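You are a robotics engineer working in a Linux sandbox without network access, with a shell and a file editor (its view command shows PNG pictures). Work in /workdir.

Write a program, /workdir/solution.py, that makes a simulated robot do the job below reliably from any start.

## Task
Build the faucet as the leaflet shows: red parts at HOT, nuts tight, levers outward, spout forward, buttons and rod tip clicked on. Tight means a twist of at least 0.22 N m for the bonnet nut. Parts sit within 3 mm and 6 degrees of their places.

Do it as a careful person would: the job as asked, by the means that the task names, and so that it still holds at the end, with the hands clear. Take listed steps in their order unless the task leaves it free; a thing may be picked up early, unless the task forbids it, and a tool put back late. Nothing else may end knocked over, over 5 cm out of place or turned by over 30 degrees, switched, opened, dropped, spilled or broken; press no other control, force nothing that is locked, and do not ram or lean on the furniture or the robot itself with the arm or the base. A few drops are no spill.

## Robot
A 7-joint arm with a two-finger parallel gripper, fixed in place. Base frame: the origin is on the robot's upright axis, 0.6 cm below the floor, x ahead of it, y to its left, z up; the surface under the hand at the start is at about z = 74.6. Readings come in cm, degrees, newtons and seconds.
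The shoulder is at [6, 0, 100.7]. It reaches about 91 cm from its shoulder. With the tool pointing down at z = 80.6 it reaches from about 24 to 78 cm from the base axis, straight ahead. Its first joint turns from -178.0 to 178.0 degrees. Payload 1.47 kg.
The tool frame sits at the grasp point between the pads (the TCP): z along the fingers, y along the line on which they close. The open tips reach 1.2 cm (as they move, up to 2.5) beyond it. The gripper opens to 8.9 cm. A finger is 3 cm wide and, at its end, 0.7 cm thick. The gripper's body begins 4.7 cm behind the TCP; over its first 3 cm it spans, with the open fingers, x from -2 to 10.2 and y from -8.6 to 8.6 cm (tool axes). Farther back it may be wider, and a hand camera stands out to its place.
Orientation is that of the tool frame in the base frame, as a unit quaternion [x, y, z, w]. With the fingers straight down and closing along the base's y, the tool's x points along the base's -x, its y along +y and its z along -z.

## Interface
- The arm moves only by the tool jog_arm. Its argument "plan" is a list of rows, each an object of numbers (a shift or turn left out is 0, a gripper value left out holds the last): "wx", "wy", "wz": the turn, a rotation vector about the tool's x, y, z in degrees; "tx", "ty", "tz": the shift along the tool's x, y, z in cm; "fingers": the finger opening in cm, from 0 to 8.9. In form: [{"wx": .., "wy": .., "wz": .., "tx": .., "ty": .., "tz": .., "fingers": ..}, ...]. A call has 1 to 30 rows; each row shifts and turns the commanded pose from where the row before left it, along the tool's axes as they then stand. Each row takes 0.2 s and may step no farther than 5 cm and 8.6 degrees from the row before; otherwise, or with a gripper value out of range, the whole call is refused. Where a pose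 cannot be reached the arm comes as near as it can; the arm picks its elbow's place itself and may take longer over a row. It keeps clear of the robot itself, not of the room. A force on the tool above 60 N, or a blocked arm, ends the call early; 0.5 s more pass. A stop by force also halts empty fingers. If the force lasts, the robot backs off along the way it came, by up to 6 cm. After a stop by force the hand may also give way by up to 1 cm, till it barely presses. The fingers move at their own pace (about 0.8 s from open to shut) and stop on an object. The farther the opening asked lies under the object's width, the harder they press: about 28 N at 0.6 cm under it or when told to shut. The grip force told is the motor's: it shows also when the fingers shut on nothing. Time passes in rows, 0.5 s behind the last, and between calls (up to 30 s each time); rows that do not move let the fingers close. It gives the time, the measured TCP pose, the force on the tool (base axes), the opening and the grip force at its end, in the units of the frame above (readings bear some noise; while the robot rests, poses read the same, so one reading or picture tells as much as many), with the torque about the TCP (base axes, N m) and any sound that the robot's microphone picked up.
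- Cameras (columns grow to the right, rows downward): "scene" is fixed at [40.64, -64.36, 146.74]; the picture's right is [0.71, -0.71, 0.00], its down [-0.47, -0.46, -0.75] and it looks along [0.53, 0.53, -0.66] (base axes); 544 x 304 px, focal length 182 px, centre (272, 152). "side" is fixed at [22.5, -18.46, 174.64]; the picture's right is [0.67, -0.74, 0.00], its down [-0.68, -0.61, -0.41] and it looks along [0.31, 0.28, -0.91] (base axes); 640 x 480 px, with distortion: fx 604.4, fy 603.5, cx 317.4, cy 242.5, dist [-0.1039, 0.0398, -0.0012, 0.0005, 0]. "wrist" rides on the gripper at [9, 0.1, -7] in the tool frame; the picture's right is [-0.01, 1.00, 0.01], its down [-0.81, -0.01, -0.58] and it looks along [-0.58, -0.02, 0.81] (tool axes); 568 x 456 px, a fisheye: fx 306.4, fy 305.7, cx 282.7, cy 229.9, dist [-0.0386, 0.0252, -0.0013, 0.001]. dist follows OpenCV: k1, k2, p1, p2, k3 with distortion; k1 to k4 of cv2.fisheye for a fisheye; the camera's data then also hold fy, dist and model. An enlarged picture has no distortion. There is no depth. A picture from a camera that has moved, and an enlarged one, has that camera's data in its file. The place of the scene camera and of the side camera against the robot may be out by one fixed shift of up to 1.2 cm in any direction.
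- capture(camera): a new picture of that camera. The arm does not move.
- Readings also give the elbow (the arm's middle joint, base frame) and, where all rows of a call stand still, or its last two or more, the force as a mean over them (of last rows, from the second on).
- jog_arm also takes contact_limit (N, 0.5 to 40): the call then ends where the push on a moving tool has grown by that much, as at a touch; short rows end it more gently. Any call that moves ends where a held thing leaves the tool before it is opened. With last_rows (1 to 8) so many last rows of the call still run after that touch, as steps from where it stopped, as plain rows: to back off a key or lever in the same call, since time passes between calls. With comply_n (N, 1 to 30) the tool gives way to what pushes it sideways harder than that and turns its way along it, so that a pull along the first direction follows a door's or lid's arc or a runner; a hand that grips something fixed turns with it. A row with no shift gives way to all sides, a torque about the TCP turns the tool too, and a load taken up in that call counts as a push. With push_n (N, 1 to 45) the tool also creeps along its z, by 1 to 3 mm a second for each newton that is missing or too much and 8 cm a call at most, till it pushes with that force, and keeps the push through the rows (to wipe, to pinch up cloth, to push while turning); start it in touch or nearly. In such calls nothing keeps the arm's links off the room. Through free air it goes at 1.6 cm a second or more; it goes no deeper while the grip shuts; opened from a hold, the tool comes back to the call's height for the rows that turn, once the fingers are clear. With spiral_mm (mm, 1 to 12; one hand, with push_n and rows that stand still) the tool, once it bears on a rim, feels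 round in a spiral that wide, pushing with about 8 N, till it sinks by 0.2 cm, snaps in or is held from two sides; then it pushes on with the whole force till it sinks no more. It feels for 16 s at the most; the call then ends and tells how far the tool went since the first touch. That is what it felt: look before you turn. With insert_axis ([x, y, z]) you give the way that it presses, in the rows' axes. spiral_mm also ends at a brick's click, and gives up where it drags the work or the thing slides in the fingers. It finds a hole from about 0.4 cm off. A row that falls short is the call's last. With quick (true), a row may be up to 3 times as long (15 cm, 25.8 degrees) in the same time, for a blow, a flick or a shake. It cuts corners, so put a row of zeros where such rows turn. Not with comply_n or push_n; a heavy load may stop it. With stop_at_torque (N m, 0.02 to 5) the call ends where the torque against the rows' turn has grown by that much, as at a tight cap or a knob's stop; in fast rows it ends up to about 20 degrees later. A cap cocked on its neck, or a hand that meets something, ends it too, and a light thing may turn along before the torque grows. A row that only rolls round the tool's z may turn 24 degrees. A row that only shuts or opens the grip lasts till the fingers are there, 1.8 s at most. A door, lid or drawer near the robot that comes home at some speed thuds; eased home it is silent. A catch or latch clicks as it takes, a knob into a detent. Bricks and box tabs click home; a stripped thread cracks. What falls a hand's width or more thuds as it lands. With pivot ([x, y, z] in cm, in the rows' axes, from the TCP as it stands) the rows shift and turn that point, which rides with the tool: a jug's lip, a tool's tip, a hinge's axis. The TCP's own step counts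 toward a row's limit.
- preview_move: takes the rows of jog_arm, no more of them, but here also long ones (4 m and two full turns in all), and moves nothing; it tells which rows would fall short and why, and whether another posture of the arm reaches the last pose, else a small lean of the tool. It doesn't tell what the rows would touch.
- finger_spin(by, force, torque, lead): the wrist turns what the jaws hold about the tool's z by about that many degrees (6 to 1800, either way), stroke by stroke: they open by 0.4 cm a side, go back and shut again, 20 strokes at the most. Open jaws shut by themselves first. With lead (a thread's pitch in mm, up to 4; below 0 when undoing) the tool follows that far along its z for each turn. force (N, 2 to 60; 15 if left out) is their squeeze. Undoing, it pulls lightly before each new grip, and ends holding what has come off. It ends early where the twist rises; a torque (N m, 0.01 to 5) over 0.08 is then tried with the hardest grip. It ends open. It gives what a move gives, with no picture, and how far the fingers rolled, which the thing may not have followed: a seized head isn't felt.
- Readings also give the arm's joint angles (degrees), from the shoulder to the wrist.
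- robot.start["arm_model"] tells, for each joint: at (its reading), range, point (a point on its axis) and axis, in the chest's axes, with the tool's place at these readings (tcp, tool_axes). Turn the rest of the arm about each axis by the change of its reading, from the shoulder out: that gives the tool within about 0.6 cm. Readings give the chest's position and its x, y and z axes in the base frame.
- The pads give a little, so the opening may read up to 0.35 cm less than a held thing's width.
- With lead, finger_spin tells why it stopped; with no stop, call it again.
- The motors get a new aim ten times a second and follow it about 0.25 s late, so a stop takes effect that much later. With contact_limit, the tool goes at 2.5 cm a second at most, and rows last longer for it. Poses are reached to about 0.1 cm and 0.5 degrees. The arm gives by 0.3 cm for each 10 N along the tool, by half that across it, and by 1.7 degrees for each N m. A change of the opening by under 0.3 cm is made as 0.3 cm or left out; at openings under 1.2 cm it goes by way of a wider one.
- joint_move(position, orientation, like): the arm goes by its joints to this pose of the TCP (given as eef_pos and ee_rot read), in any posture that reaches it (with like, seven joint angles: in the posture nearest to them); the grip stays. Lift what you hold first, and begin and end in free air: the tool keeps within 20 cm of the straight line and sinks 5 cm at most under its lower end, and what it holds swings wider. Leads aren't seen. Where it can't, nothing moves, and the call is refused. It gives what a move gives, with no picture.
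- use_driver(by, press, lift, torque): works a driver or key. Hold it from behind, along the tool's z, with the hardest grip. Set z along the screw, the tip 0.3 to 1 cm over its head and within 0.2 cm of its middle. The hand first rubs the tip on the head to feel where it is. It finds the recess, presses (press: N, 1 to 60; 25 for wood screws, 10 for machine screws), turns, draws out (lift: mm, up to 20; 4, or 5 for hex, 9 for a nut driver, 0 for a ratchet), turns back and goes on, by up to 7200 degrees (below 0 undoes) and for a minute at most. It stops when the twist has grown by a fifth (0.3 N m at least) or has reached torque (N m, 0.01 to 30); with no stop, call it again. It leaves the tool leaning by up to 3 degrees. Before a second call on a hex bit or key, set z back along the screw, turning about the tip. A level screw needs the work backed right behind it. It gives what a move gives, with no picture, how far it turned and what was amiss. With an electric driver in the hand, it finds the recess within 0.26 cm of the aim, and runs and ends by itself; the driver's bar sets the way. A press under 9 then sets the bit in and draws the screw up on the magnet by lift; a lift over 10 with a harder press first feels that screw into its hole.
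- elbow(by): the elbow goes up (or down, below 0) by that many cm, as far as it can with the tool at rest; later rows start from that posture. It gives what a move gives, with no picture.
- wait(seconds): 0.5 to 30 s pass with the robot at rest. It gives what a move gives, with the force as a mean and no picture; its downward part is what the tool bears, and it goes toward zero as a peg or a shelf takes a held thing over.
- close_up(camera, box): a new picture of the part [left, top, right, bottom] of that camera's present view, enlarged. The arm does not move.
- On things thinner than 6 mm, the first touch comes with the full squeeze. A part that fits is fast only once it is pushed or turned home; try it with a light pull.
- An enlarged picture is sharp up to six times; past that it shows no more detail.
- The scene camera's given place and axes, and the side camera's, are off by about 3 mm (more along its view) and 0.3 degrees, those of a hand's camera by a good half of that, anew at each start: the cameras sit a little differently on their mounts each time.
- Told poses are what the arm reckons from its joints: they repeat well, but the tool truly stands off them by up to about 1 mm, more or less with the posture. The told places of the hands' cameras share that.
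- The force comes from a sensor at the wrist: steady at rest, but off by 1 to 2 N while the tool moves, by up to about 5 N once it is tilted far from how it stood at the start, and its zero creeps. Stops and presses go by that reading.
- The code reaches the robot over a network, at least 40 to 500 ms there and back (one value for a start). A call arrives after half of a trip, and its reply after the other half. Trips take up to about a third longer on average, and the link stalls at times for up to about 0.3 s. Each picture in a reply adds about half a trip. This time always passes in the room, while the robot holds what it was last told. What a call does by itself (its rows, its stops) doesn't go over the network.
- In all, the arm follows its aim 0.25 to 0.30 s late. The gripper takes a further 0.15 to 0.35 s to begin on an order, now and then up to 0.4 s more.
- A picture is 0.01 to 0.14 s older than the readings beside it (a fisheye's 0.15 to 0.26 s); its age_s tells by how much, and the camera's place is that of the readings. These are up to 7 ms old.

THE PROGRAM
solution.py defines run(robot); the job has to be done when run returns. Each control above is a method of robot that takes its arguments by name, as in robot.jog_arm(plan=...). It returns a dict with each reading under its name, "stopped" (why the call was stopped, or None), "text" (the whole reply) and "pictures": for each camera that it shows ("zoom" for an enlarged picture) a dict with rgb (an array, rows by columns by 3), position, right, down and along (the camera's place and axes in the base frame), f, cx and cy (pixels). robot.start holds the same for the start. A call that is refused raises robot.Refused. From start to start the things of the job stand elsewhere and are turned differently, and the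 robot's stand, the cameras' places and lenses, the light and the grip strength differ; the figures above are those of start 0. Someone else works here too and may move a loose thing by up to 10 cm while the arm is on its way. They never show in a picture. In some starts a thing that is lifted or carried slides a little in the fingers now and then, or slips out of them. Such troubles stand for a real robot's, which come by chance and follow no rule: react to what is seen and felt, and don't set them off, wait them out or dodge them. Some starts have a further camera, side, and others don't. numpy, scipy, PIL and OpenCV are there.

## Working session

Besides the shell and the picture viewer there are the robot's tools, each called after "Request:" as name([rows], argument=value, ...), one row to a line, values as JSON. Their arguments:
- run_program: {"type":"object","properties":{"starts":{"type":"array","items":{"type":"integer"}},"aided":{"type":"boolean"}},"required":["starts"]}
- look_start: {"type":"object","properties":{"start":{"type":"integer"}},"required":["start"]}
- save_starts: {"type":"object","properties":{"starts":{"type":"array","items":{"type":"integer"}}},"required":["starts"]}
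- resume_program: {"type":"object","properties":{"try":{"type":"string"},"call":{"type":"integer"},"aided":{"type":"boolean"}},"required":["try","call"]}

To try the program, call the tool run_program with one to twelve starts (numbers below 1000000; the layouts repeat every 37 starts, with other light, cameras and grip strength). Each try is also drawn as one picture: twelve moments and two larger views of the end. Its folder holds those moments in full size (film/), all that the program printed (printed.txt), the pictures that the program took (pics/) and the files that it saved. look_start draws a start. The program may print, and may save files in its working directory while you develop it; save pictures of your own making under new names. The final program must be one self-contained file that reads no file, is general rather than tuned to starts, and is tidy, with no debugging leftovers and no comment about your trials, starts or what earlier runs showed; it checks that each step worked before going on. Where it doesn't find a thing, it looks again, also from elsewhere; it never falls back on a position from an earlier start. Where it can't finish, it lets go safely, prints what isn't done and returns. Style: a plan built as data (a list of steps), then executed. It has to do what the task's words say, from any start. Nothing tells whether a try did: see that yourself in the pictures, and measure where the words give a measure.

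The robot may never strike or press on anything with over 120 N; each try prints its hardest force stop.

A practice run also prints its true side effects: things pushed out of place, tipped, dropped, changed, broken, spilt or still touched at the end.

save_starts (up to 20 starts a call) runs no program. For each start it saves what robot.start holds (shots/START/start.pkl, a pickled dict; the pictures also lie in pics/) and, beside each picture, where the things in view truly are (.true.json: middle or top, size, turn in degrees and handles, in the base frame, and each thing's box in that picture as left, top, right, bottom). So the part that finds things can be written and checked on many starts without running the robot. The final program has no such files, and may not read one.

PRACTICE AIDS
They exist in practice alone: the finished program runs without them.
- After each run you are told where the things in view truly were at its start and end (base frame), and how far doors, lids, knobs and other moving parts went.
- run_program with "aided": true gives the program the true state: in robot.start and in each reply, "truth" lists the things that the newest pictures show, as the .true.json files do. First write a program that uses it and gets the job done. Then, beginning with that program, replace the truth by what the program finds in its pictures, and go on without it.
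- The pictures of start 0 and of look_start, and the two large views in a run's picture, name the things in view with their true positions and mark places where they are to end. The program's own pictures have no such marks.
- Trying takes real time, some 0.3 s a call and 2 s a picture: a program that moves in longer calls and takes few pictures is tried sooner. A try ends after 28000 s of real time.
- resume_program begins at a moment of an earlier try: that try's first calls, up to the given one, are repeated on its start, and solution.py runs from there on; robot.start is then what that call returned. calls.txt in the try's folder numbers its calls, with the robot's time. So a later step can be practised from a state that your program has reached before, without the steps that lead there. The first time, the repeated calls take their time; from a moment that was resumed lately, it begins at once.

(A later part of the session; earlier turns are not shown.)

```bash
cd /workdir && cat dev/x1.py /tmp/e.py dv.py tr.py mont.py build.sh py
```

```text
import pickle,time
np.set_printoptions(precision=2,suppress=True,linewidth=170)
LOG=[]
def setup(robot):
    if 'arm_model' not in robot.start or 'wrist' not in robot.start.get('pictures',{}):
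        print('resumed', robot.start.keys())
        robot.start['pictures']=robot.capture(camera='wrist')['pictures']
    a=Arm(robot); a.mount_error=shift([0.123,-0.16,-0.066])@turn([0.105,-0.445,0.339]); return a
F=shift([47.515,11.48,77.65])@turn(2.9*Z)
STD={'stopped','text','time_s','eef_pos','ee_rot','force','torque','grip_width','grasp_force','joint angles','elbow',"joints allow a turn about the tool's z of",'chest position','chest axes','pictures','truth','mean force'}
def rep(a,tag,G=None):
    s=a.state; p=(inverse(F)@a.tool@G)[:3,3] if G is not None else a.tool[:3,3]
    print(tag,p,'F',a.force,'T',s['torque'],'w',a.opening,s['grasp_force'],(s['stopped'] or '')[:60],{k:v for k,v in s.items() if k not in STD and 'stopped' not in k},s['time_s'])
def shot(a,tag,P,m):
    v=a.look(P,m); LOG.append((tag,dict(rgb=v.rgb.astype('uint8'),position=v.told[:3,3],right=v.told[:3,0],down=v.told[:3,1],along=v.told[:3,2],f=v.f,cx=v.centre[0]+.5,cy=v.centre[1]+.5),v.tool[:3,3],v.tool[:3,:3],v.opening,None)); return v
def hop(a,goal,z=97,opening=None):
    s=a.tool.copy(); s[2,3]=max(z,s[2,3]); g=goal.copy(); g[2,3]=max(z,g[2,3])
    q0,q1=a.linkage.solve(s),a.linkage.solve(g); n=int(np.abs(q1-q0).max()/5)+1
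    mid=[a.linkage.forward(q0+(q1-q0)*k/n)[0] for k in range(1,n+1)]
    for k,m in enumerate(mid): m[2,3]=s[2,3]+(g[2,3]-s[2,3])*(k+1)/n
    r=a.follow(line_of_poses(a.tool,s)+mid,opening)
    if abs(a.state['joint angles'][2])>10:
        q=a.state['joint angles']; a.call('joint_move',position=g[:3,3].tolist(),orientation=Rotation.from_matrix(g[:3,:3]).as_quat().tolist(),like=q1.tolist()); print('posture',q[2],a.state['joint angles'][2])
    r=r or a.slide(goal,settle=2)
    if r: print('STOP',r)
def pick(a,body,T,low,w,yaw=None,lean=0,tag=''):
    yaw=a.linkage.bearing(T[:3,3]) if yaw is None else yaw
    g=pointing_down(T[:3,3]+low*Z,yaw,lean)@shift(-fingertip(w)*Z)
    hop(a,shift(6*Z)@g,opening=w+1.5)
    a.slide(g,1.5,settle=1); a.grip(0); a.slide(shift(4*Z)@g,1.5,settle=2)
    return inhand(a,body,inverse(g)@T,tag)
def inhand(a,body,G,tag=''):
    v=shot(a,tag+' held',moved(a.tool@G,body.skin),1.)
    T=v.tool@G; sh=lattice(np.arange(-.3,.31,.03),[0],np.arange(-.3,.31,.03))@v.tool[:3,:3].T
    T2,sc=refine([v],body,T,[.1,.1,.03,1,1,1 if body in (PLATE,HANDLE,SPOUT) else 0],.15)
    G2=inverse(v.tool)@T2; print('inhand',tag,G2[:3,3]-G[:3,3],turn_of(G2@inverse(G)),round(sc,2)); return G2
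def above(a,G,p,yaw,lean=0):
    t=pointing_down([0,0,0],yaw+2.9,lean); t[:3,3]=moved(F,p)-(t@G)[:3,3]; return t
def down(a,G,z,limit=4,step=.3):
    d=z-(inverse(F)@a.tool@G)[2,3]; a.slide(shift(d*Z)@a.tool,step,contact_limit=limit); rep(a,'down',G)
def push(a,G,n,spiral=None,rows=5):
    k=dict(spiral_mm=spiral) if spiral else {}
    a.call('jog_arm',plan=[{}]*rows,push_n=n,insert_axis=(a.tool[:3,:3].T@-Z).tolist(),**k); rep(a,'push%g'%n,G)

def tru(a,name,T,body):
    t=[t for t in a.call('capture',camera='wrist')['truth'] if t['name']==name]
    if not t: return T
    c=moved(T,body.middle); t=min(t,key=lambda t:length(t['centre']-c)); d=(t['centre']-c)*[1,1,0]
    if length(d)<.25: return T
    print('MOVED',name,d,'tool',a.tool[:3,3]-c)
    R=turn((t['yaw']+(90 if body is PLATE else 0))*Z); R[:3,3]=np.r_[(t['centre']-moved(R,body.middle))[:2],T[2,3]]; return R
def pick2(a,name,body,T,low,w,yaw=None,lean=0):
    for k in range(3):
        y=a.linkage.bearing(T[:3,3]) if yaw is None else yaw+heading(T[:3,0])
        g=pointing_down(T[:3,3]+low*Z,y,lean)@shift(-fingertip(w)*Z)
        hop(a,shift(8*Z)@g,opening=w+1.5)
        T2=tru(a,name,T,body)
        if T2 is T:
            a.slide(g,1.5,settle=1); T2=tru(a,name,T,body)
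            if T2 is T: break
        T=T2
    a.grip(0); a.slide(shift(4*Z)@g,1.5,settle=2)
    return inhand(a,body,inverse(g)@T,name)
def check(a,body,p,tag,scr=(),yaw=0):
    T=F@shift(p)@turn(yaw*Z); v=shot(a,tag+' in',moved(T,body.skin),1.5)
    sh=lattice([0],[0],np.arange(-1,1,.02)); T=shift(sh[scan([v],body,T,sh,.06,scr).argmax()])@T
    T,s=refine([v],body,T,[.05,.05,.3,1,1,2 if body in (PLATE,HANDLE,SPOUT) else 0],.2,scr); print('check',tag,(inverse(F)@T)[:3,3],turn_of(inverse(F)@T),round(s,2))
def over(a,body,G,p,z1,z2,yaw=0,lean=0,z=97):
    hop(a,above(a,G,[*p,z1],yaw,lean),z=z); G=inhand(a,body,G); a.slide(above(a,G,[*p,z2],yaw,lean),settle=1); rep(a,'over',G); return G
def run(robot):
  a=setup(robot); TZ=74.65
  try:
    c=np.array([58.1,-23.8,76.2])
    for yaw,dz,dx in [(-70,12,3),(0,12,3),(80,12,3),(-140,12,3)]:
        hop(a,pointing_down(c,yaw-24)@shift([-dx,0,-dz]),z=90); shot(a,'spout',c,7.5)
    G=pick2(a,'cover plate',PLATE,shift([37.31,8.404,TZ])@turn(7.5*Z)@shift(.71*X)@shift(-.71*X),.5,5.8,90) if 0 else None
    T=shift([37.31,8.404,TZ])@turn(7.5*Z)
    for k in range(3):
        g=pointing_down(moved(T,[.71,0,.5]),heading(T[:3,1]))@shift(-fingertip(5.8)*Z); hop(a,shift(8*Z)@g,opening=7)
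        T2=tru(a,'cover plate',T,PLATE)
        if T2 is T: break
        T=T2
    a.slide(g,1.5,settle=1); a.grip(0); a.slide(shift(4*Z)@g,1.5,settle=2); G=inhand(a,PLATE,inverse(g)@T,'plate')
    hop(a,F@shift(6.5*Z)@inverse(G),z=95); G=inhand(a,PLATE,G,'plate'); a.slide(F@shift(5.5*Z)@inverse(G)); rep(a,'over',G)
    down(a,G,-.3); push(a,G,10,3); push(a,G,10); a.grip(7); a.slide(shift(10*Z)@a.tool,settle=2); check(a,PLATE,[0,0,0],'plate',[(POSTS,F)])
    for side,xy in ((1,(42.15,38.85)),(-1,(29.9,18.7))):
        G=pick2(a,'valve seat',SEAT,shift([*xy,TZ]),.8,1.5); G=over(a,SEAT,G,[0,side*SPAN],5.5,4.5); down(a,G,3.6); a.grip(2.2)
    for side,xy,n in ((1,(49.2,-2.47),'hot'),(-1,(30.3,-1.2),'cold')):
        G=pick2(a,n+' cartridge',CARTRIDGE,shift([*xy,TZ]),2.2,1.44); G=over(a,CARTRIDGE,G,[0,side*SPAN],5.5,4.5)
        for k in range(5): a.slide(shift(-.35*Z)@a.tool,.2,settle=3); rep(a,' step',G)
        push(a,G,10); a.grip(2.5)
    for side,xy in ((1,(46.22,-15.9)),(-1,(55,-11.7))):
        G=pick2(a,'bonnet nut',NUT,shift([*xy,TZ]),.4,3.3); G=over(a,NUT,G,[0,side*SPAN],8.5,5.5,yaw=0 if side>0 else 120); down(a,G,3.0); push(a,G,8)
        if side>0:
            r=a.call('finger_spin',by=1800,force=25,torque=.3,lead=2); rep(a,'spin',G); print(r['text'][-300:])
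        else:
            for k in range(6):
                r=a.call('jog_arm',plan=[{'wz':10}]*25,push_n=6,stop_at_torque=.3); rep(a,'turn',G)
                if r['stopped']: break
                a.grip(4.2); a.call('jog_arm',plan=[{'wz':-250/11}]*11); a.grip(0)
            for k in range(5):
                r=a.call('jog_arm',plan=[{'wz':1},{'wz':1},{},{}]); rep(a,'more',G)
                if abs(r['torque'][2])>.3: break
            a.grip(4.2)
        a.slide(shift(5*Z)@a.tool,settle=2); check(a,NUT,[0,side*SPAN,3.3],'nut',[(CARTRIDGE,F@shift([0,side*SPAN,2.6]))])
    G=pick2(a,'lift rod',ROD,shift([60.3,-13.9,TZ+1.2]),5.8,.6); G=over(a,ROD,G,[GUIDE,0],3.5,2.1,z=102); down(a,G,-.3); push(a,G,8,2); a.grip(1.6)
    a.slide(shift(3*Z)@a.tool,settle=2); check(a,ROD,[GUIDE,0,.3],'rod',[(PLATE,F)])
    G=pick2(a,'lift rod tip',ROD_TIP,shift([41.87,-7.47,TZ]),.4,1.6); G=over(a,ROD_TIP,G,[GUIDE,0],9.5,8.); down(a,G,6); push(a,G,8,2); push(a,G,15);  push(a,G,25); a.grip(2.4)
    a.slide(shift(3*Z)@a.tool,settle=2); check(a,ROD_TIP,[GUIDE,0,6.5],'tip')
    G=pick2(a,'spout ring',RING,shift([53.35,40.65,TZ]),.2,3.3); G=over(a,RING,G,[-.6,0],9.5,5.5); a.slide(above(a,G,[0,0,5.5],0)); down(a,G,1.5); a.grip(3.8); rep(a,'open',G)
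    a.slide(shift(8*Z)@a.tool,settle=2); check(a,RING,[0,0,1.8],'ring',[(POSTS,F)])
  finally: pickle.dump(LOG,open('log.pkl','wb'))
import pickle,sys,time
import numpy as np
np.set_printoptions(precision=3,suppress=True,linewidth=170)
import glob
for _f in sorted(glob.glob('/workdir/dev/[a-h]_*.py')): exec(compile(open(_f).read(),_f,'exec'))
from mont import mont
def oldlog(run,fix=np.eye(4)):
    L=pickle.load(open(f'/workdir/runs/{run}/log.pkl','rb')); out={}
    for tag,pic,p,R,w,tr in L: out.setdefault(tag,[]).append(View(pic,fix,pose(R,p),w))
    return out
def draw(view,items,k=1,gain=1.0):
    im=np.clip(255*(view.rgb/255)**(1/gain),0,255).astype(np.uint8)
    im=cv2.resize(im,None,fx=k,fy=k,interpolation=cv2.INTER_CUBIC)
    for it in items:
        _,uv,n=view.outline(it[0],it[1],it[2] if len(it)>2 else ())
        if not len(uv): continue
        o,c=view.edge_offsets(uv,n,2.5)
        for p,oo,cc in zip(uv,o,c):
            cv2.circle(im,tuple(np.round(((p+.5)*k-.5)*8).astype(int).tolist()),9,(0,255,0) if cc>.3 and abs(oo)<2 else (255,0,255),-1,cv2.LINE_AA,3)
    return im
def fitdims(sights,x0,spread,windows=(12,12,8,8,5,5,3,3,2,2,2),verbose=True):
    """like adjust, but bodies depend on x as well"""
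    x0=np.array(x0,float); x=x0.copy(); spread=np.array(spread,float); free=np.flatnonzero(spread)
    for w in windows:
        S=sights(x); V=[sights(x+1e-5*np.eye(len(x))[i]) for i in free]
        N=np.diag(spread[free]**-2.); b=-(x-x0)[free]/spread[free]**2; hits=[];res=[]
        for k,(view,body,fr,scr) in enumerate(S):
            eye=moved(inverse(fr),view.eye); P,Tn=body.all_edges(eye,body.gap)
            seen=~body.hides(P,eye)&view.shows(moved(fr,P))
            uv=view.pixels(moved(fr,P[seen])); n=unit(view.pixels(moved(fr,P[seen]+.01*Tn[seen]))-uv)[:,::-1]*[-1,1]
            o,c=view.edge_offsets(uv,n,w); J=[]
            for v in V:
                Q=v[k][1].all_edges(eye,body.gap)[0]
                if len(Q)!=len(P): Q=P
                J.append(((view.pixels(moved(v[k][2],Q[seen]))-uv)*n).sum(1)/1e-5)
            J=np.array(J).T; W=c*np.maximum(1-(o/(1.2*w))**2,0)**2
            N+=J.T*W@J/w**2*4; b+=J.T@(W*o)/w**2*4; hits.append(W.mean()); res.append(np.sqrt((W*o*o).sum()/W.sum()))
        x[free]+=np.linalg.solve(N,b)
    if verbose: print('hits',np.round(hits,2),'rms',np.round(res,2))
    return x
def P6(x): return shift(x[:3])@turn(x[3:6])
import json,glob,pickle
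def truth(s):
    th={}
    for f in glob.glob(f'/workdir/shots/{s}/pics/*.true.json'):
        for t in json.load(open(f))['things']:
            th[(t['name'],tuple(t['centre']))]=t
    return [t for k,t in sorted(th.items())]
def start(s): return pickle.load(open(f'/workdir/shots/{s}/start.pkl','rb'))
import sys
from PIL import Image
def mont(fs,out='/tmp/m.png',cols=3,scale=1.0):
    ims=[Image.open(f).convert('RGB') if isinstance(f,str) else Image.fromarray(f) for f in fs]
    if scale!=1: ims=[i.resize((int(i.width*scale),int(i.height*scale)),Image.LANCZOS) for i in ims]
    w=max(i.width for i in ims);h=max(i.height for i in ims)
    rows=(len(ims)+cols-1)//cols
    W=Image.new('RGB',(w*min(cols,len(ims)),h*rows))
    for k,i in enumerate(ims): W.paste(i,(w*(k%cols),h*(k//cols)))
    W.save(out)
if __name__=='__main__':
    mont(sys.argv[3:],cols=int(sys.argv[1]),scale=float(sys.argv[2]))
#!/bin/bash
cd /workdir; cat dev/[a-h]_*.py "$@" > solution.py
#!/bin/bash
rm -f /tmp/m.png; cd /workdir; PYTHONPATH=$PYTHONPATH:/workdir exec python3 "$@"
```

View /workdir/start0/pics/000_side.png

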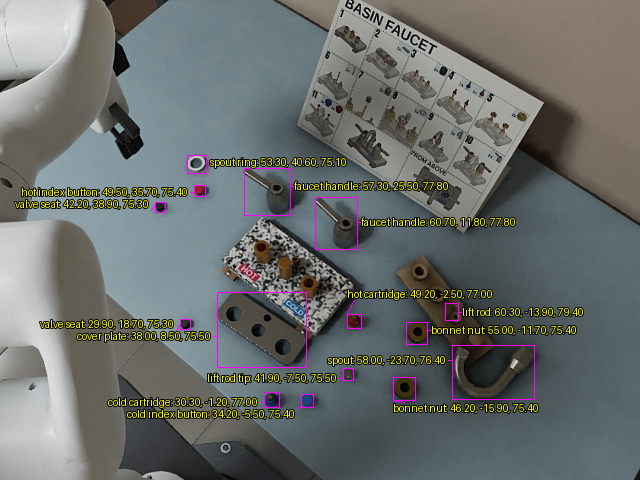

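View /workdir/start0/pics/000_wrist.png

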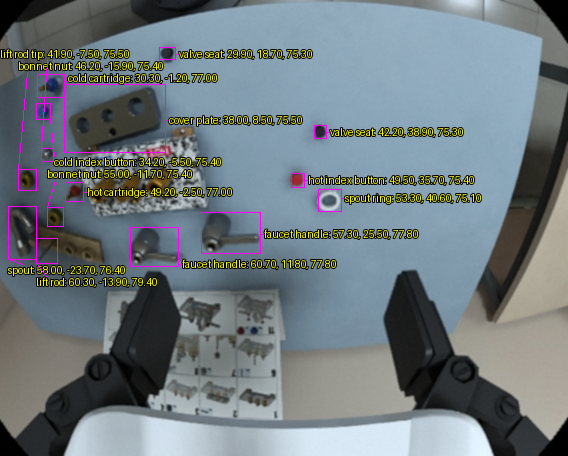

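View /workdir/start0/pics/000_scene.png

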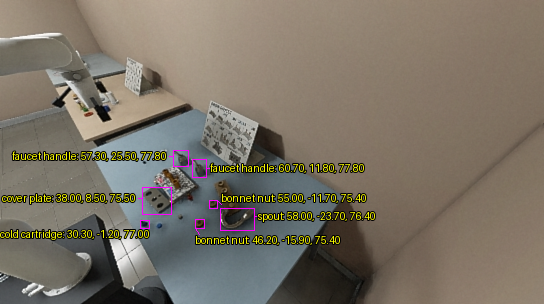

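```bash
cd /workdir && ls runs runs/010_start0 && cat runs/010_start0/printed.txt | cut -c1-260 | tail -70; tail -8 runs/010_start0/calls.txt
```

```text
runs:
003_start2
004_start0
006_start0
007_start0
008_start0
009_start0
010_start0

runs/010_start0:
calls.txt
film
film.png
log.pkl
pics
printed.txt
solution.py
 step [0.05 5.11 4.02] F [-1.01  0.18  2.19] T [-0.02, -0.1, 0.0] w 1.47 28.2  {'stops so far': '1, the hardest at 86 N'} 159.7
 step [0.08 5.09 3.63] F [-3.04 -0.84  7.03] T [-0.01, -0.02, 0.0] w 1.47 28.1  {'stops so far': '1, the hardest at 86 N'} 161.4
 step [0.09 5.11 3.49] F [-2.45 -0.48  5.88] T [-0.06, 0.01, 0.0] w 1.47 28.0  {'stops so far': '1, the hardest at 86 N'} 163.2
 step [0.04 5.12 3.2 ] F [-1.89 -0.25  6.21] T [-0.06, -0.03, 0.01] w 1.47 27.9  {'stops so far': '1, the hardest at 86 N'} 164.9
push10 [0.07 5.11 2.81] F [-1.78  0.41  6.65] T [-0.01, -0.06, 0.0] w 1.47 28.1  {'stops so far': '1, the hardest at 86 N'} 166.6
inhand cold cartridge [ 0.01 -0.02  0.01] [ 0.1  -0.08 -0.  ] 0.65
inhand  [-0.    0.01  0.02] [-0.1   0.23  0.  ] 0.64
over [ 0.01 -5.19  4.53] F [-0.3  0.2  0. ] T [-0.02, -0.05, 0.0] w 1.47 27.8  {'stops so far': '1, the hardest at 86 N'} 186.9
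 step [ 0.   -5.16  4.14] F [-0.29  0.16 -0.23] T [-0.02, -0.05, 0.0] w 1.47 27.6  {'stops so far': '1, the hardest at 86 N'} 188.7
 step [ 0.03 -5.13  3.94] F [-1.9   0.19  3.33] T [-0.04, 0.03, 0.0] w 1.47 27.7  {'stops so far': '1, the hardest at 86 N'} 190.4
 step [ 0.05 -5.11  3.58] F [-1.89  0.16  4.54] T [-0.01, -0.06, 0.02] w 1.47 28.0  {'stops so far': '1, the hardest at 86 N'} 192.1
 step [ 0.06 -5.09  3.39] F [-1.45  0.76  5.03] T [0.02, -0.02, 0.0] w 1.47 27.8  {'stops so far': '1, the hardest at 86 N'} 193.8
 step [ 0.06 -5.04  3.11] F [-2.    0.96  5.93] T [0.02, -0.02, 0.0] w 1.47 28.0  {'stops so far': '1, the hardest at 86 N'} 195.5
push10 [ 0.05 -5.08  2.61] F [-2.12  0.54  6.52] T [-0.02, 0.0, 0.0] w 1.47 27.8  {'stops so far': '1, the hardest at 86 N'} 197.3
posture -16.0 -0.6
inhand bonnet nut [-0.01 -0.    0.  ] [-0.04 -0.19  0.  ] 0.75
posture 19.9 6.0
inhand  [-0.01  0.    0.01] [ 0.03 -0.06 -0.  ] 0.74
over [0.06 5.16 5.53] F [-0.3 -0.1 -0.4] T [0.01, -0.06, -0.01] w 3.27 28.0  {'stops so far': '1, the hardest at 86 N'} 220.6
down [-0.05  5.11  3.97] F [0.  0.5 0. ] T [-0.03, -0.02, 0.02] w 3.24 28.3 stopped in row 7: the force on the tool changed by as much a {'stops so far': '1, the hardest at 86 N'} 222.8
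push8 [-0.05  5.12  3.97] F [-6.45 -1.33  7.68] T [-0.01, 0.03, -0.03] w 3.24 27.9  {'stops so far': '1, the hardest at 86 N'} 224.5
spin [0.03 5.17 3.54] F [-0.25 -0.12 -0.66] T [0.04, -0.06, 0.0] w 4.89 0.1  {'stops so far': '1, the hardest at 86 N', 'fingers rolled': 1030.0, 'strokes': 7} 290.7
4, -0.06, 0.0]
grip_width: 4.89
grasp_force: 0.1
joint angles: [20.8, 6.5, 1.0, 131.8, 0.4, 42.2, 148.8]
elbow: [14.0, 3.1, 129.22]
chest position: [0.0, 0.0, 100.7]
chest axes: [[1.0, 0.0, 0.0], [0.0, 1.0, 0.0], [0.0, 0.0, 1.0]]
stops so far: 1, the hardest at 86 N
fingers rolled: 1030.0
strokes: 7
check nut [0.   5.12 3.41] [0.01 0.03 0.  ] 0.61
posture -14.3 -3.0
inhand bonnet nut [-0.12 -0.01  0.  ] [ 0.2  -0.39 -0.  ] 0.76
inhand  [-0.01 -0.    0.01] [-0.05  0.04 -0.  ] 0.7
over [-0.03 -5.15  5.51] F [-0.4  0.2 -0.2] T [-0.02, -0.08, 0.01] w 3.24 27.4  {'stops so far': '1, the hardest at 86 N'} 320.2
down [ 0.06 -5.13  4.02] F [-0.4  0.   0.1] T [0.03, -0.13, 0.0] w 3.24 27.7 stopped in row 7: the force on the tool changed by as much a {'stops so far': '1, the hardest at 86 N'} 322.4
push8 [ 0.06 -5.13  4.01] F [-3.97 -0.58  7.23] T [0.01, -0.05, 0.0] w 3.24 28.0  {'stops so far': '1, the hardest at 86 N'} 324.1
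turn [ 0.06 -5.04  3.85] F [-0.8 -0.9  3.6] T [0.0, 0.02, 0.02] w 3.24 27.4  {'stops so far': '1, the hardest at 86 N'} 329.8
turn [ 0.04 -5.06  3.49] F [-2.8 -2.2  6.9] T [0.01, 0.0, 0.01] w 3.33 28.4  {'stops so far': '1, the hardest at 86 N'} 342.1
turn [ 0.08 -5.04  3.03] F [-2.9 -2.6  7.6] T [0.04, 0.08, 0.01] w 3.33 28.1  {'stops so far': '1, the hardest at 86 N'} 353.8
turn [ 0.06 -5.04  2.62] F [-2.6 -2.3  7. ] T [0.05, 0.01, 0.01] w 3.24 27.4  {'stops so far': '1, the hardest at 86 N'} 366.2
turn [ 0.   -5.12  2.29] F [ 1.2 -0.1  0.3] T [0.09, -0.07, -0.01] w 3.24 27.8 stopped in row 10: the torque grew by the amount asked; the  {'stops so far': '1, the hardest at 86 N'} 375.7
more [-0.   -5.11  2.29] F [-0.43  0.23  1.15] T [-0.09, 0.18, 0.03] w 3.24 27.9  {'stops so far': '1, the hardest at 86 N'} 377.3
more [-0.02 -5.11  2.29] F [-0.02  0.02  1.18] T [-0.02, 0.35, 0.11] w 3.24 27.3  {'stops so far': '1, the hardest at 86 N'} 378.8
more [-0.01 -5.11  2.29] F [-0.06 -0.2   0.43] T [-0.44, -0.21, -0.01] w 3.24 27.7  {'stops so far': '1, the hardest at 86 N'} 380.3
more [-0.01 -5.11  2.29] F [ 0.05 -0.24  0.42] T [0.19, -0.19, 0.31] w 3.24 28.1  {'stops so far': '1, the hardest at 86 N'} 381.8
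check nut [-0.01 -5.11  3.39] [ 0.13  0.5  -0.  ] 0.7
inhand lift rod [-0.14 -0.03 -0.  ] [-0.27 -0.16 -0.  ] 0.77
inhand  [ 0.02  0.01 -0.  ] [-0.15  0.18 -0.  ] 0.7
over [ 2.65 -0.03  2.12] F [0.  0.1 0. ] T [-0.01, -0.01, 0.0] w 0.6 27.3  {'stops so far': '1, the hardest at 86 N'} 402.9
down [ 2.65 -0.01  1.47] F [ 0.   0.  -0.1] T [0.01, -0.02, 0.0] w 0.6 27.5 stopped in row 5: the force on the tool changed by as much a {'stops so far': '1, the hardest at 86 N'} 404.5
push8 [ 2.77  0.04 -0.1 ] F [-0.45  0.53  7.4 ] T [0.11, 0.12, 0.0] w 0.6 27.3  {'the tool went since the first touch': [0.07, -0.01, -0.06], 'stops so far': '1, the hardest at 86 N'} 422.6
check rod [ 2.64 -0.01  0.1 ] [-0.26  0.    0.  ] 0.69
inhand lift rod tip [ 0.01  0.02 -0.01] [-0.09 -0.66 -0.  ] 0.75
inhand  [-0.    0.01 -0.  ] [-0.34 -0.27  0.  ] 0.72
over [ 2.5  -0.02  7.97] F [0.3 0.2 0.3] T [-0.02, 0.03, 0.0] w 1.59 28.0  {'stops so far': '1, the hardest at 86 N'} 444.9
down [ 2.57 -0.01  6.36] F [0.4 0.1 0.9] T [-0.01, 0.01, -0.01] w 1.59 27.7 stopped in row 7: the force on the tool changed by as much a {'stops so far': '1, the hardest at 86 N'} 447.2
push8 [ 2.55 -0.01  6.35] F [-0.07  0.04  8.18] T [-0.02, 0.02, 0.0] w 1.59 28.2  {'the tool went since the first touch': [-0.22, -0.06, -0.01], 'stops so far': '1, the hardest at 86 N'} 464.5
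push15 [2.78 0.03 6.36] F [-0.31 -0.18 13.69] T [-0.08, 0.11, 0.0] w 1.59 28.1  {'stops so far': '1, the hardest at 86 N'} 466.3
push25 [2.98 0.06 6.32] F [-1.56 -0.6  23.02] T [-0.06, 0.11, 0.0] w 1.56 28.0  {'stops so far': '1, the hardest at 86 N'} 468.0
check tip [2.63 0.07 5.82] [-0.03  0.97  0.  ] 0.57
posture 18.8 -0.1
inhand spout ring [ 0.02 -0.   -0.05] [ 0.43 -0.42 -0.  ] 0.85
inhand  [ 0.02 -0.   -0.02] [ 0.06  0.26 -0.  ] 0.84
over [-0.6   0.03  5.47] F [0.8 0.  0.3] T [0.0, 0.11, 0.01] w 3.33 27.8  {'stops so far': '1, the hardest at 86 N'} 494.4
down [ 0.03 -0.01  1.58] F [1.3 0.2 0.3] T [0.0, 0.07, 0.0] w 3.33 28.0  {'stops so far': '1, the hardest at 86 N'} 498.9
open [ 0.04 -0.01  1.64] F [ 0.7  -0.02  1.51] T [0.07, 0.07, 0.02] w 3.84 0.0  {'stops so far': '1, the hardest at 86 N'} 500.2
check ring [0.04 0.03 0.82] [ 0.02  0.28 -0.  ] 0.3
210 492.7 s jog_arm
211 492.9 s close_up
212 494.4 s jog_arm
213 495.4 s jog_arm
214 498.9 s jog_arm
215 500.2 s jog_arm
216 501.9 s jog_arm
217 502.1 s close_up
```

View /workdir/runs/010_start0/film.png

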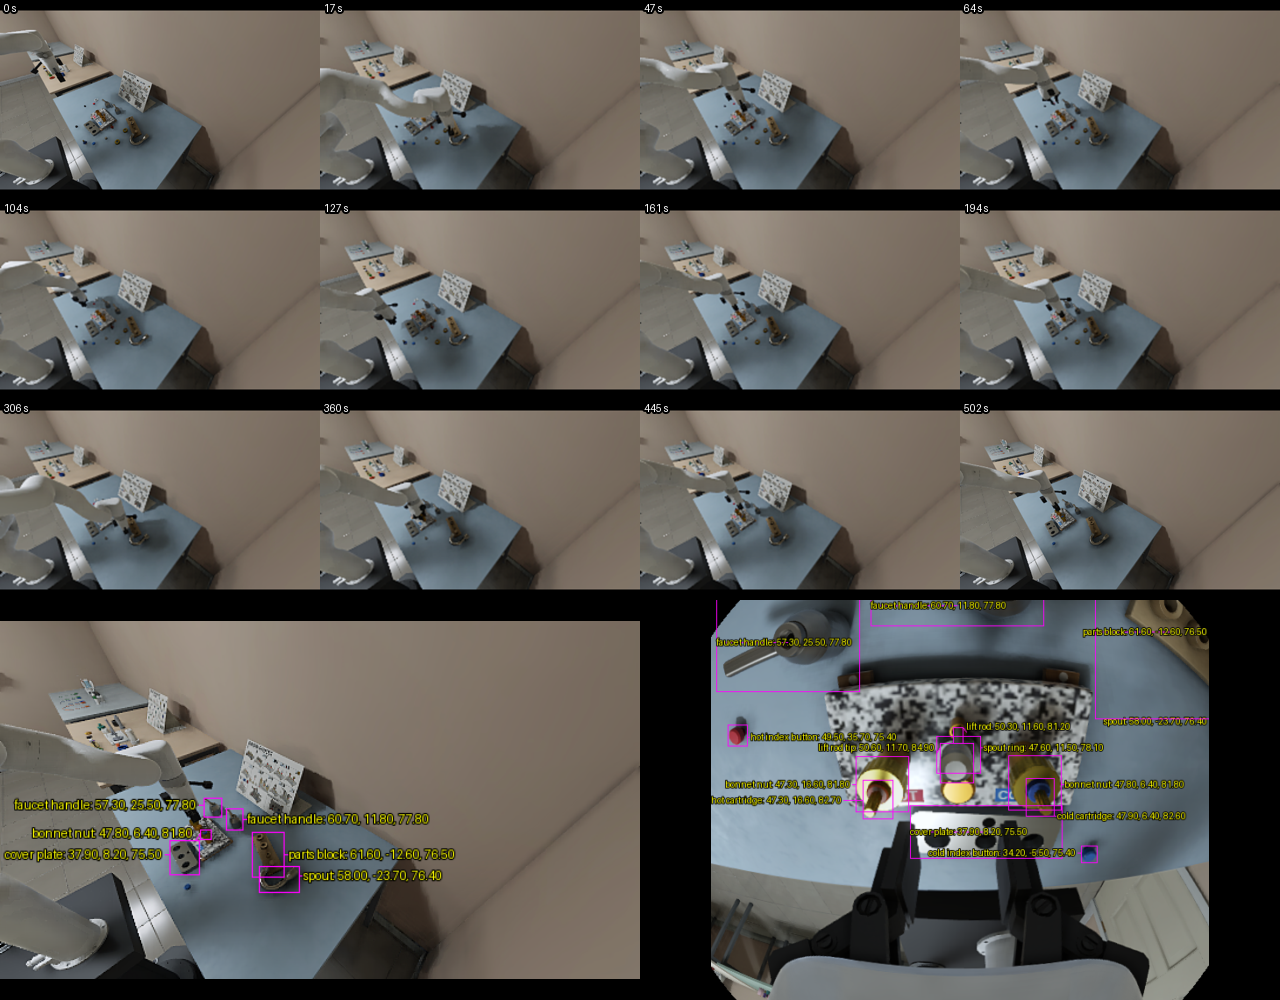

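```bash
cd /workdir && ls runs/010_start0/pics | head -80; ls runs/010_start0/film; ls pics | head -50; ls runs/004_start0/pics runs/006_start0/pics | head -60
```

```text
000_scene.json
000_scene.png
000_side.json
000_side.png
000_wrist.json
000_wrist.png
007_zoom.json
007_zoom.png
011_zoom.json
011_zoom.png
016_zoom.json
016_zoom.png
023_zoom.json
023_zoom.png
030_wrist.json
030_wrist.png
035_zoom.json
035_zoom.png
039_zoom.json
039_zoom.png
048_zoom.json
048_zoom.png
053_wrist.json
053_wrist.png
055_wrist.json
055_wrist.png
059_zoom.json
059_zoom.png
063_zoom.json
063_zoom.png
070_wrist.json
070_wrist.png
072_wrist.json
072_wrist.png
076_zoom.json
076_zoom.png
081_zoom.json
081_zoom.png
088_wrist.json
088_wrist.png
090_wrist.json
090_wrist.png
093_zoom.json
093_zoom.png
097_zoom.json
097_zoom.png
110_wrist.json
110_wrist.png
112_wrist.json
112_wrist.png
115_zoom.json
115_zoom.png
119_zoom.json
119_zoom.png
133_wrist.json
133_wrist.png
135_wrist.json
135_wrist.png
138_zoom.json
138_zoom.png
143_zoom.json
143_zoom.png
150_zoom.json
150_zoom.png
155_wrist.json
155_wrist.png
158_wrist.json
158_wrist.png
161_zoom.json
161_zoom.png
164_zoom.json
164_zoom.png
195_zoom.json
195_zoom.png
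198_wrist.json
198_wrist.png
200_wrist.json
200_wrist.png
203_zoom.json
203_zoom.png
00_0s.png
01_17s.png
02_47s.png
03_64s.png
04_104s.png
05_127s.png
06_161s.png
07_194s.png
08_306s.png
09_360s.png
10_445s.png
11_502s.png
runs/004_start0/pics:
000_scene.json
000_scene.png
000_side.json
000_side.png
000_wrist.json
000_wrist.png
001_zoom.json
001_zoom.png
002_zoom.json
002_zoom.png
003_zoom.json
003_zoom.png
004_zoom.json
004_zoom.png
005_zoom.json
005_zoom.png
006_zoom.json
006_zoom.png
007_zoom.json
007_zoom.png
008_zoom.json
008_zoom.png
009_zoom.json
009_zoom.png
010_zoom.json
010_zoom.png
011_zoom.json
011_zoom.png
012_zoom.json
012_zoom.png

runs/006_start0/pics:
000_scene.json
000_scene.png
000_side.json
000_side.png
000_wrist.json
000_wrist.png
008_wrist.json
008_wrist.png
009_zoom.json
009_zoom.png
010_zoom.json
010_zoom.png
011_zoom.json
011_zoom.png
013_wrist.json
013_wrist.png
015_wrist.json
015_wrist.png
018_wrist.json
018_wrist.png
020_wrist.json
020_wrist.png
024_scene.json
024_scene.png
026_scene.json
026_scene.png
028_scene.json
```

```bash
cd /workdir && python3 mont.py 3 0.9 runs/006_start0/pics/0{09,10,11}_zoom.png runs/004_start0/pics/00{1,2,3}_zoom.png; ls runs/006_start0/pics/*zoom.png runs/007_start0/pics/*zoom.png runs/003_start2/pics/*zoom.png | tr '\n' ' '
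```

```text
runs/006_start0/pics/009_zoom.png runs/006_start0/pics/010_zoom.png runs/006_start0/pics/011_zoom.png runs/007_start0/pics/005_zoom.png runs/007_start0/pics/007_zoom.png runs/007_start0/pics/009_zoom.png runs/007_start0/pics/012_zoom.png runs/007_start0/pics/013_zoom.png runs/007_start0/pics/015_zoom.png runs/007_start0/pics/020_zoom.png runs/007_start0/pics/025_zoom.png runs/007_start0/pics/028_zoom.png runs/007_start0/pics/030_zoom.png runs/007_start0/pics/042_zoom.png runs/007_start0/pics/047_zoom.png runs/007_start0/pics/049_zoom.png runs/007_start0/pics/052_zoom.png runs/007_start0/pics/064_zoom.png runs/007_start0/pics/069_zoom.png runs/007_start0/pics/071_zoom.png runs/007_start0/pics/074_zoom.png runs/007_start0/pics/085_zoom.png runs/007_start0/pics/090_zoom.png runs/007_start0/pics/093_zoom.png runs/007_start0/pics/095_zoom.png runs/007_start0/pics/106_zoom.png runs/007_start0/pics/111_zoom.png runs/007_start0/pics/113_zoom.png runs/007_start0/pics/116_zoom.png runs/007_start0/pics/127_zoom.png runs/007_start0/pics/131_zoom.png runs/007_start0/pics/134_zoom.png runs/007_start0/pics/136_zoom.png ls: cannot access 'runs/003_start2/pics/*zoom.png': No such file or directory
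```

View /tmp/m.png

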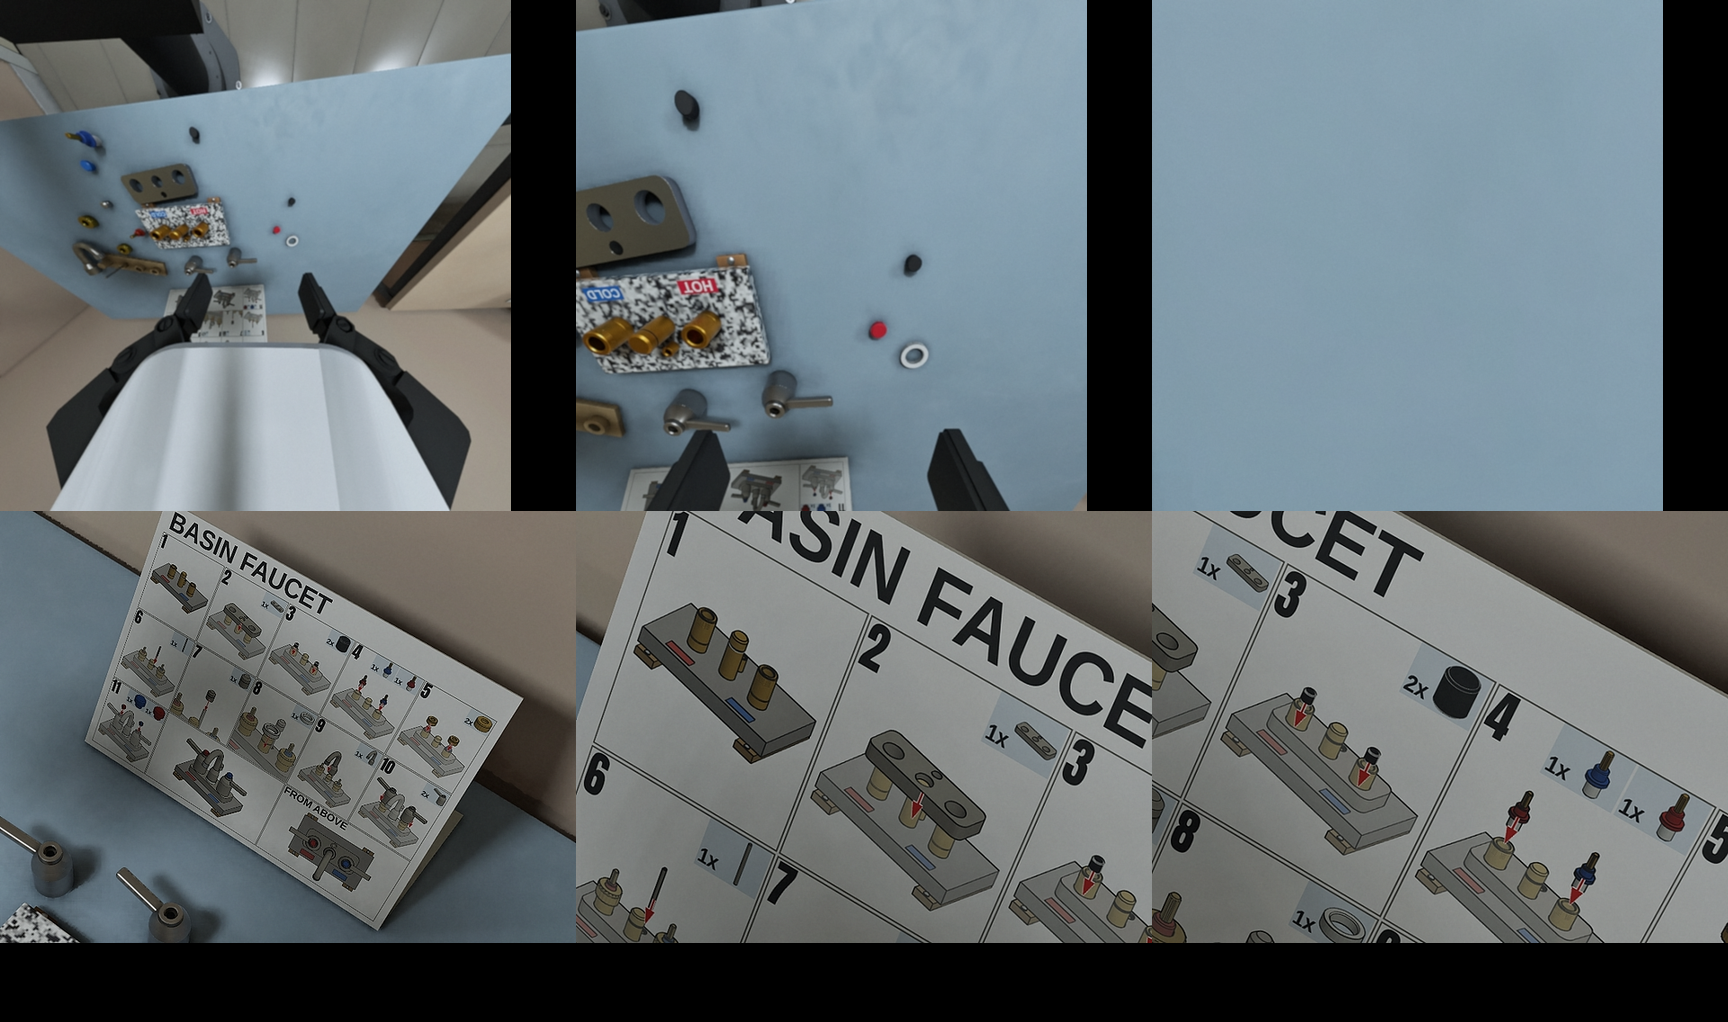

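```bash
cd /workdir && python3 mont.py 3 0.9 runs/004_start0/pics/0{05,06,07,08,09,10}_zoom.png
```

```text
(no output)
```

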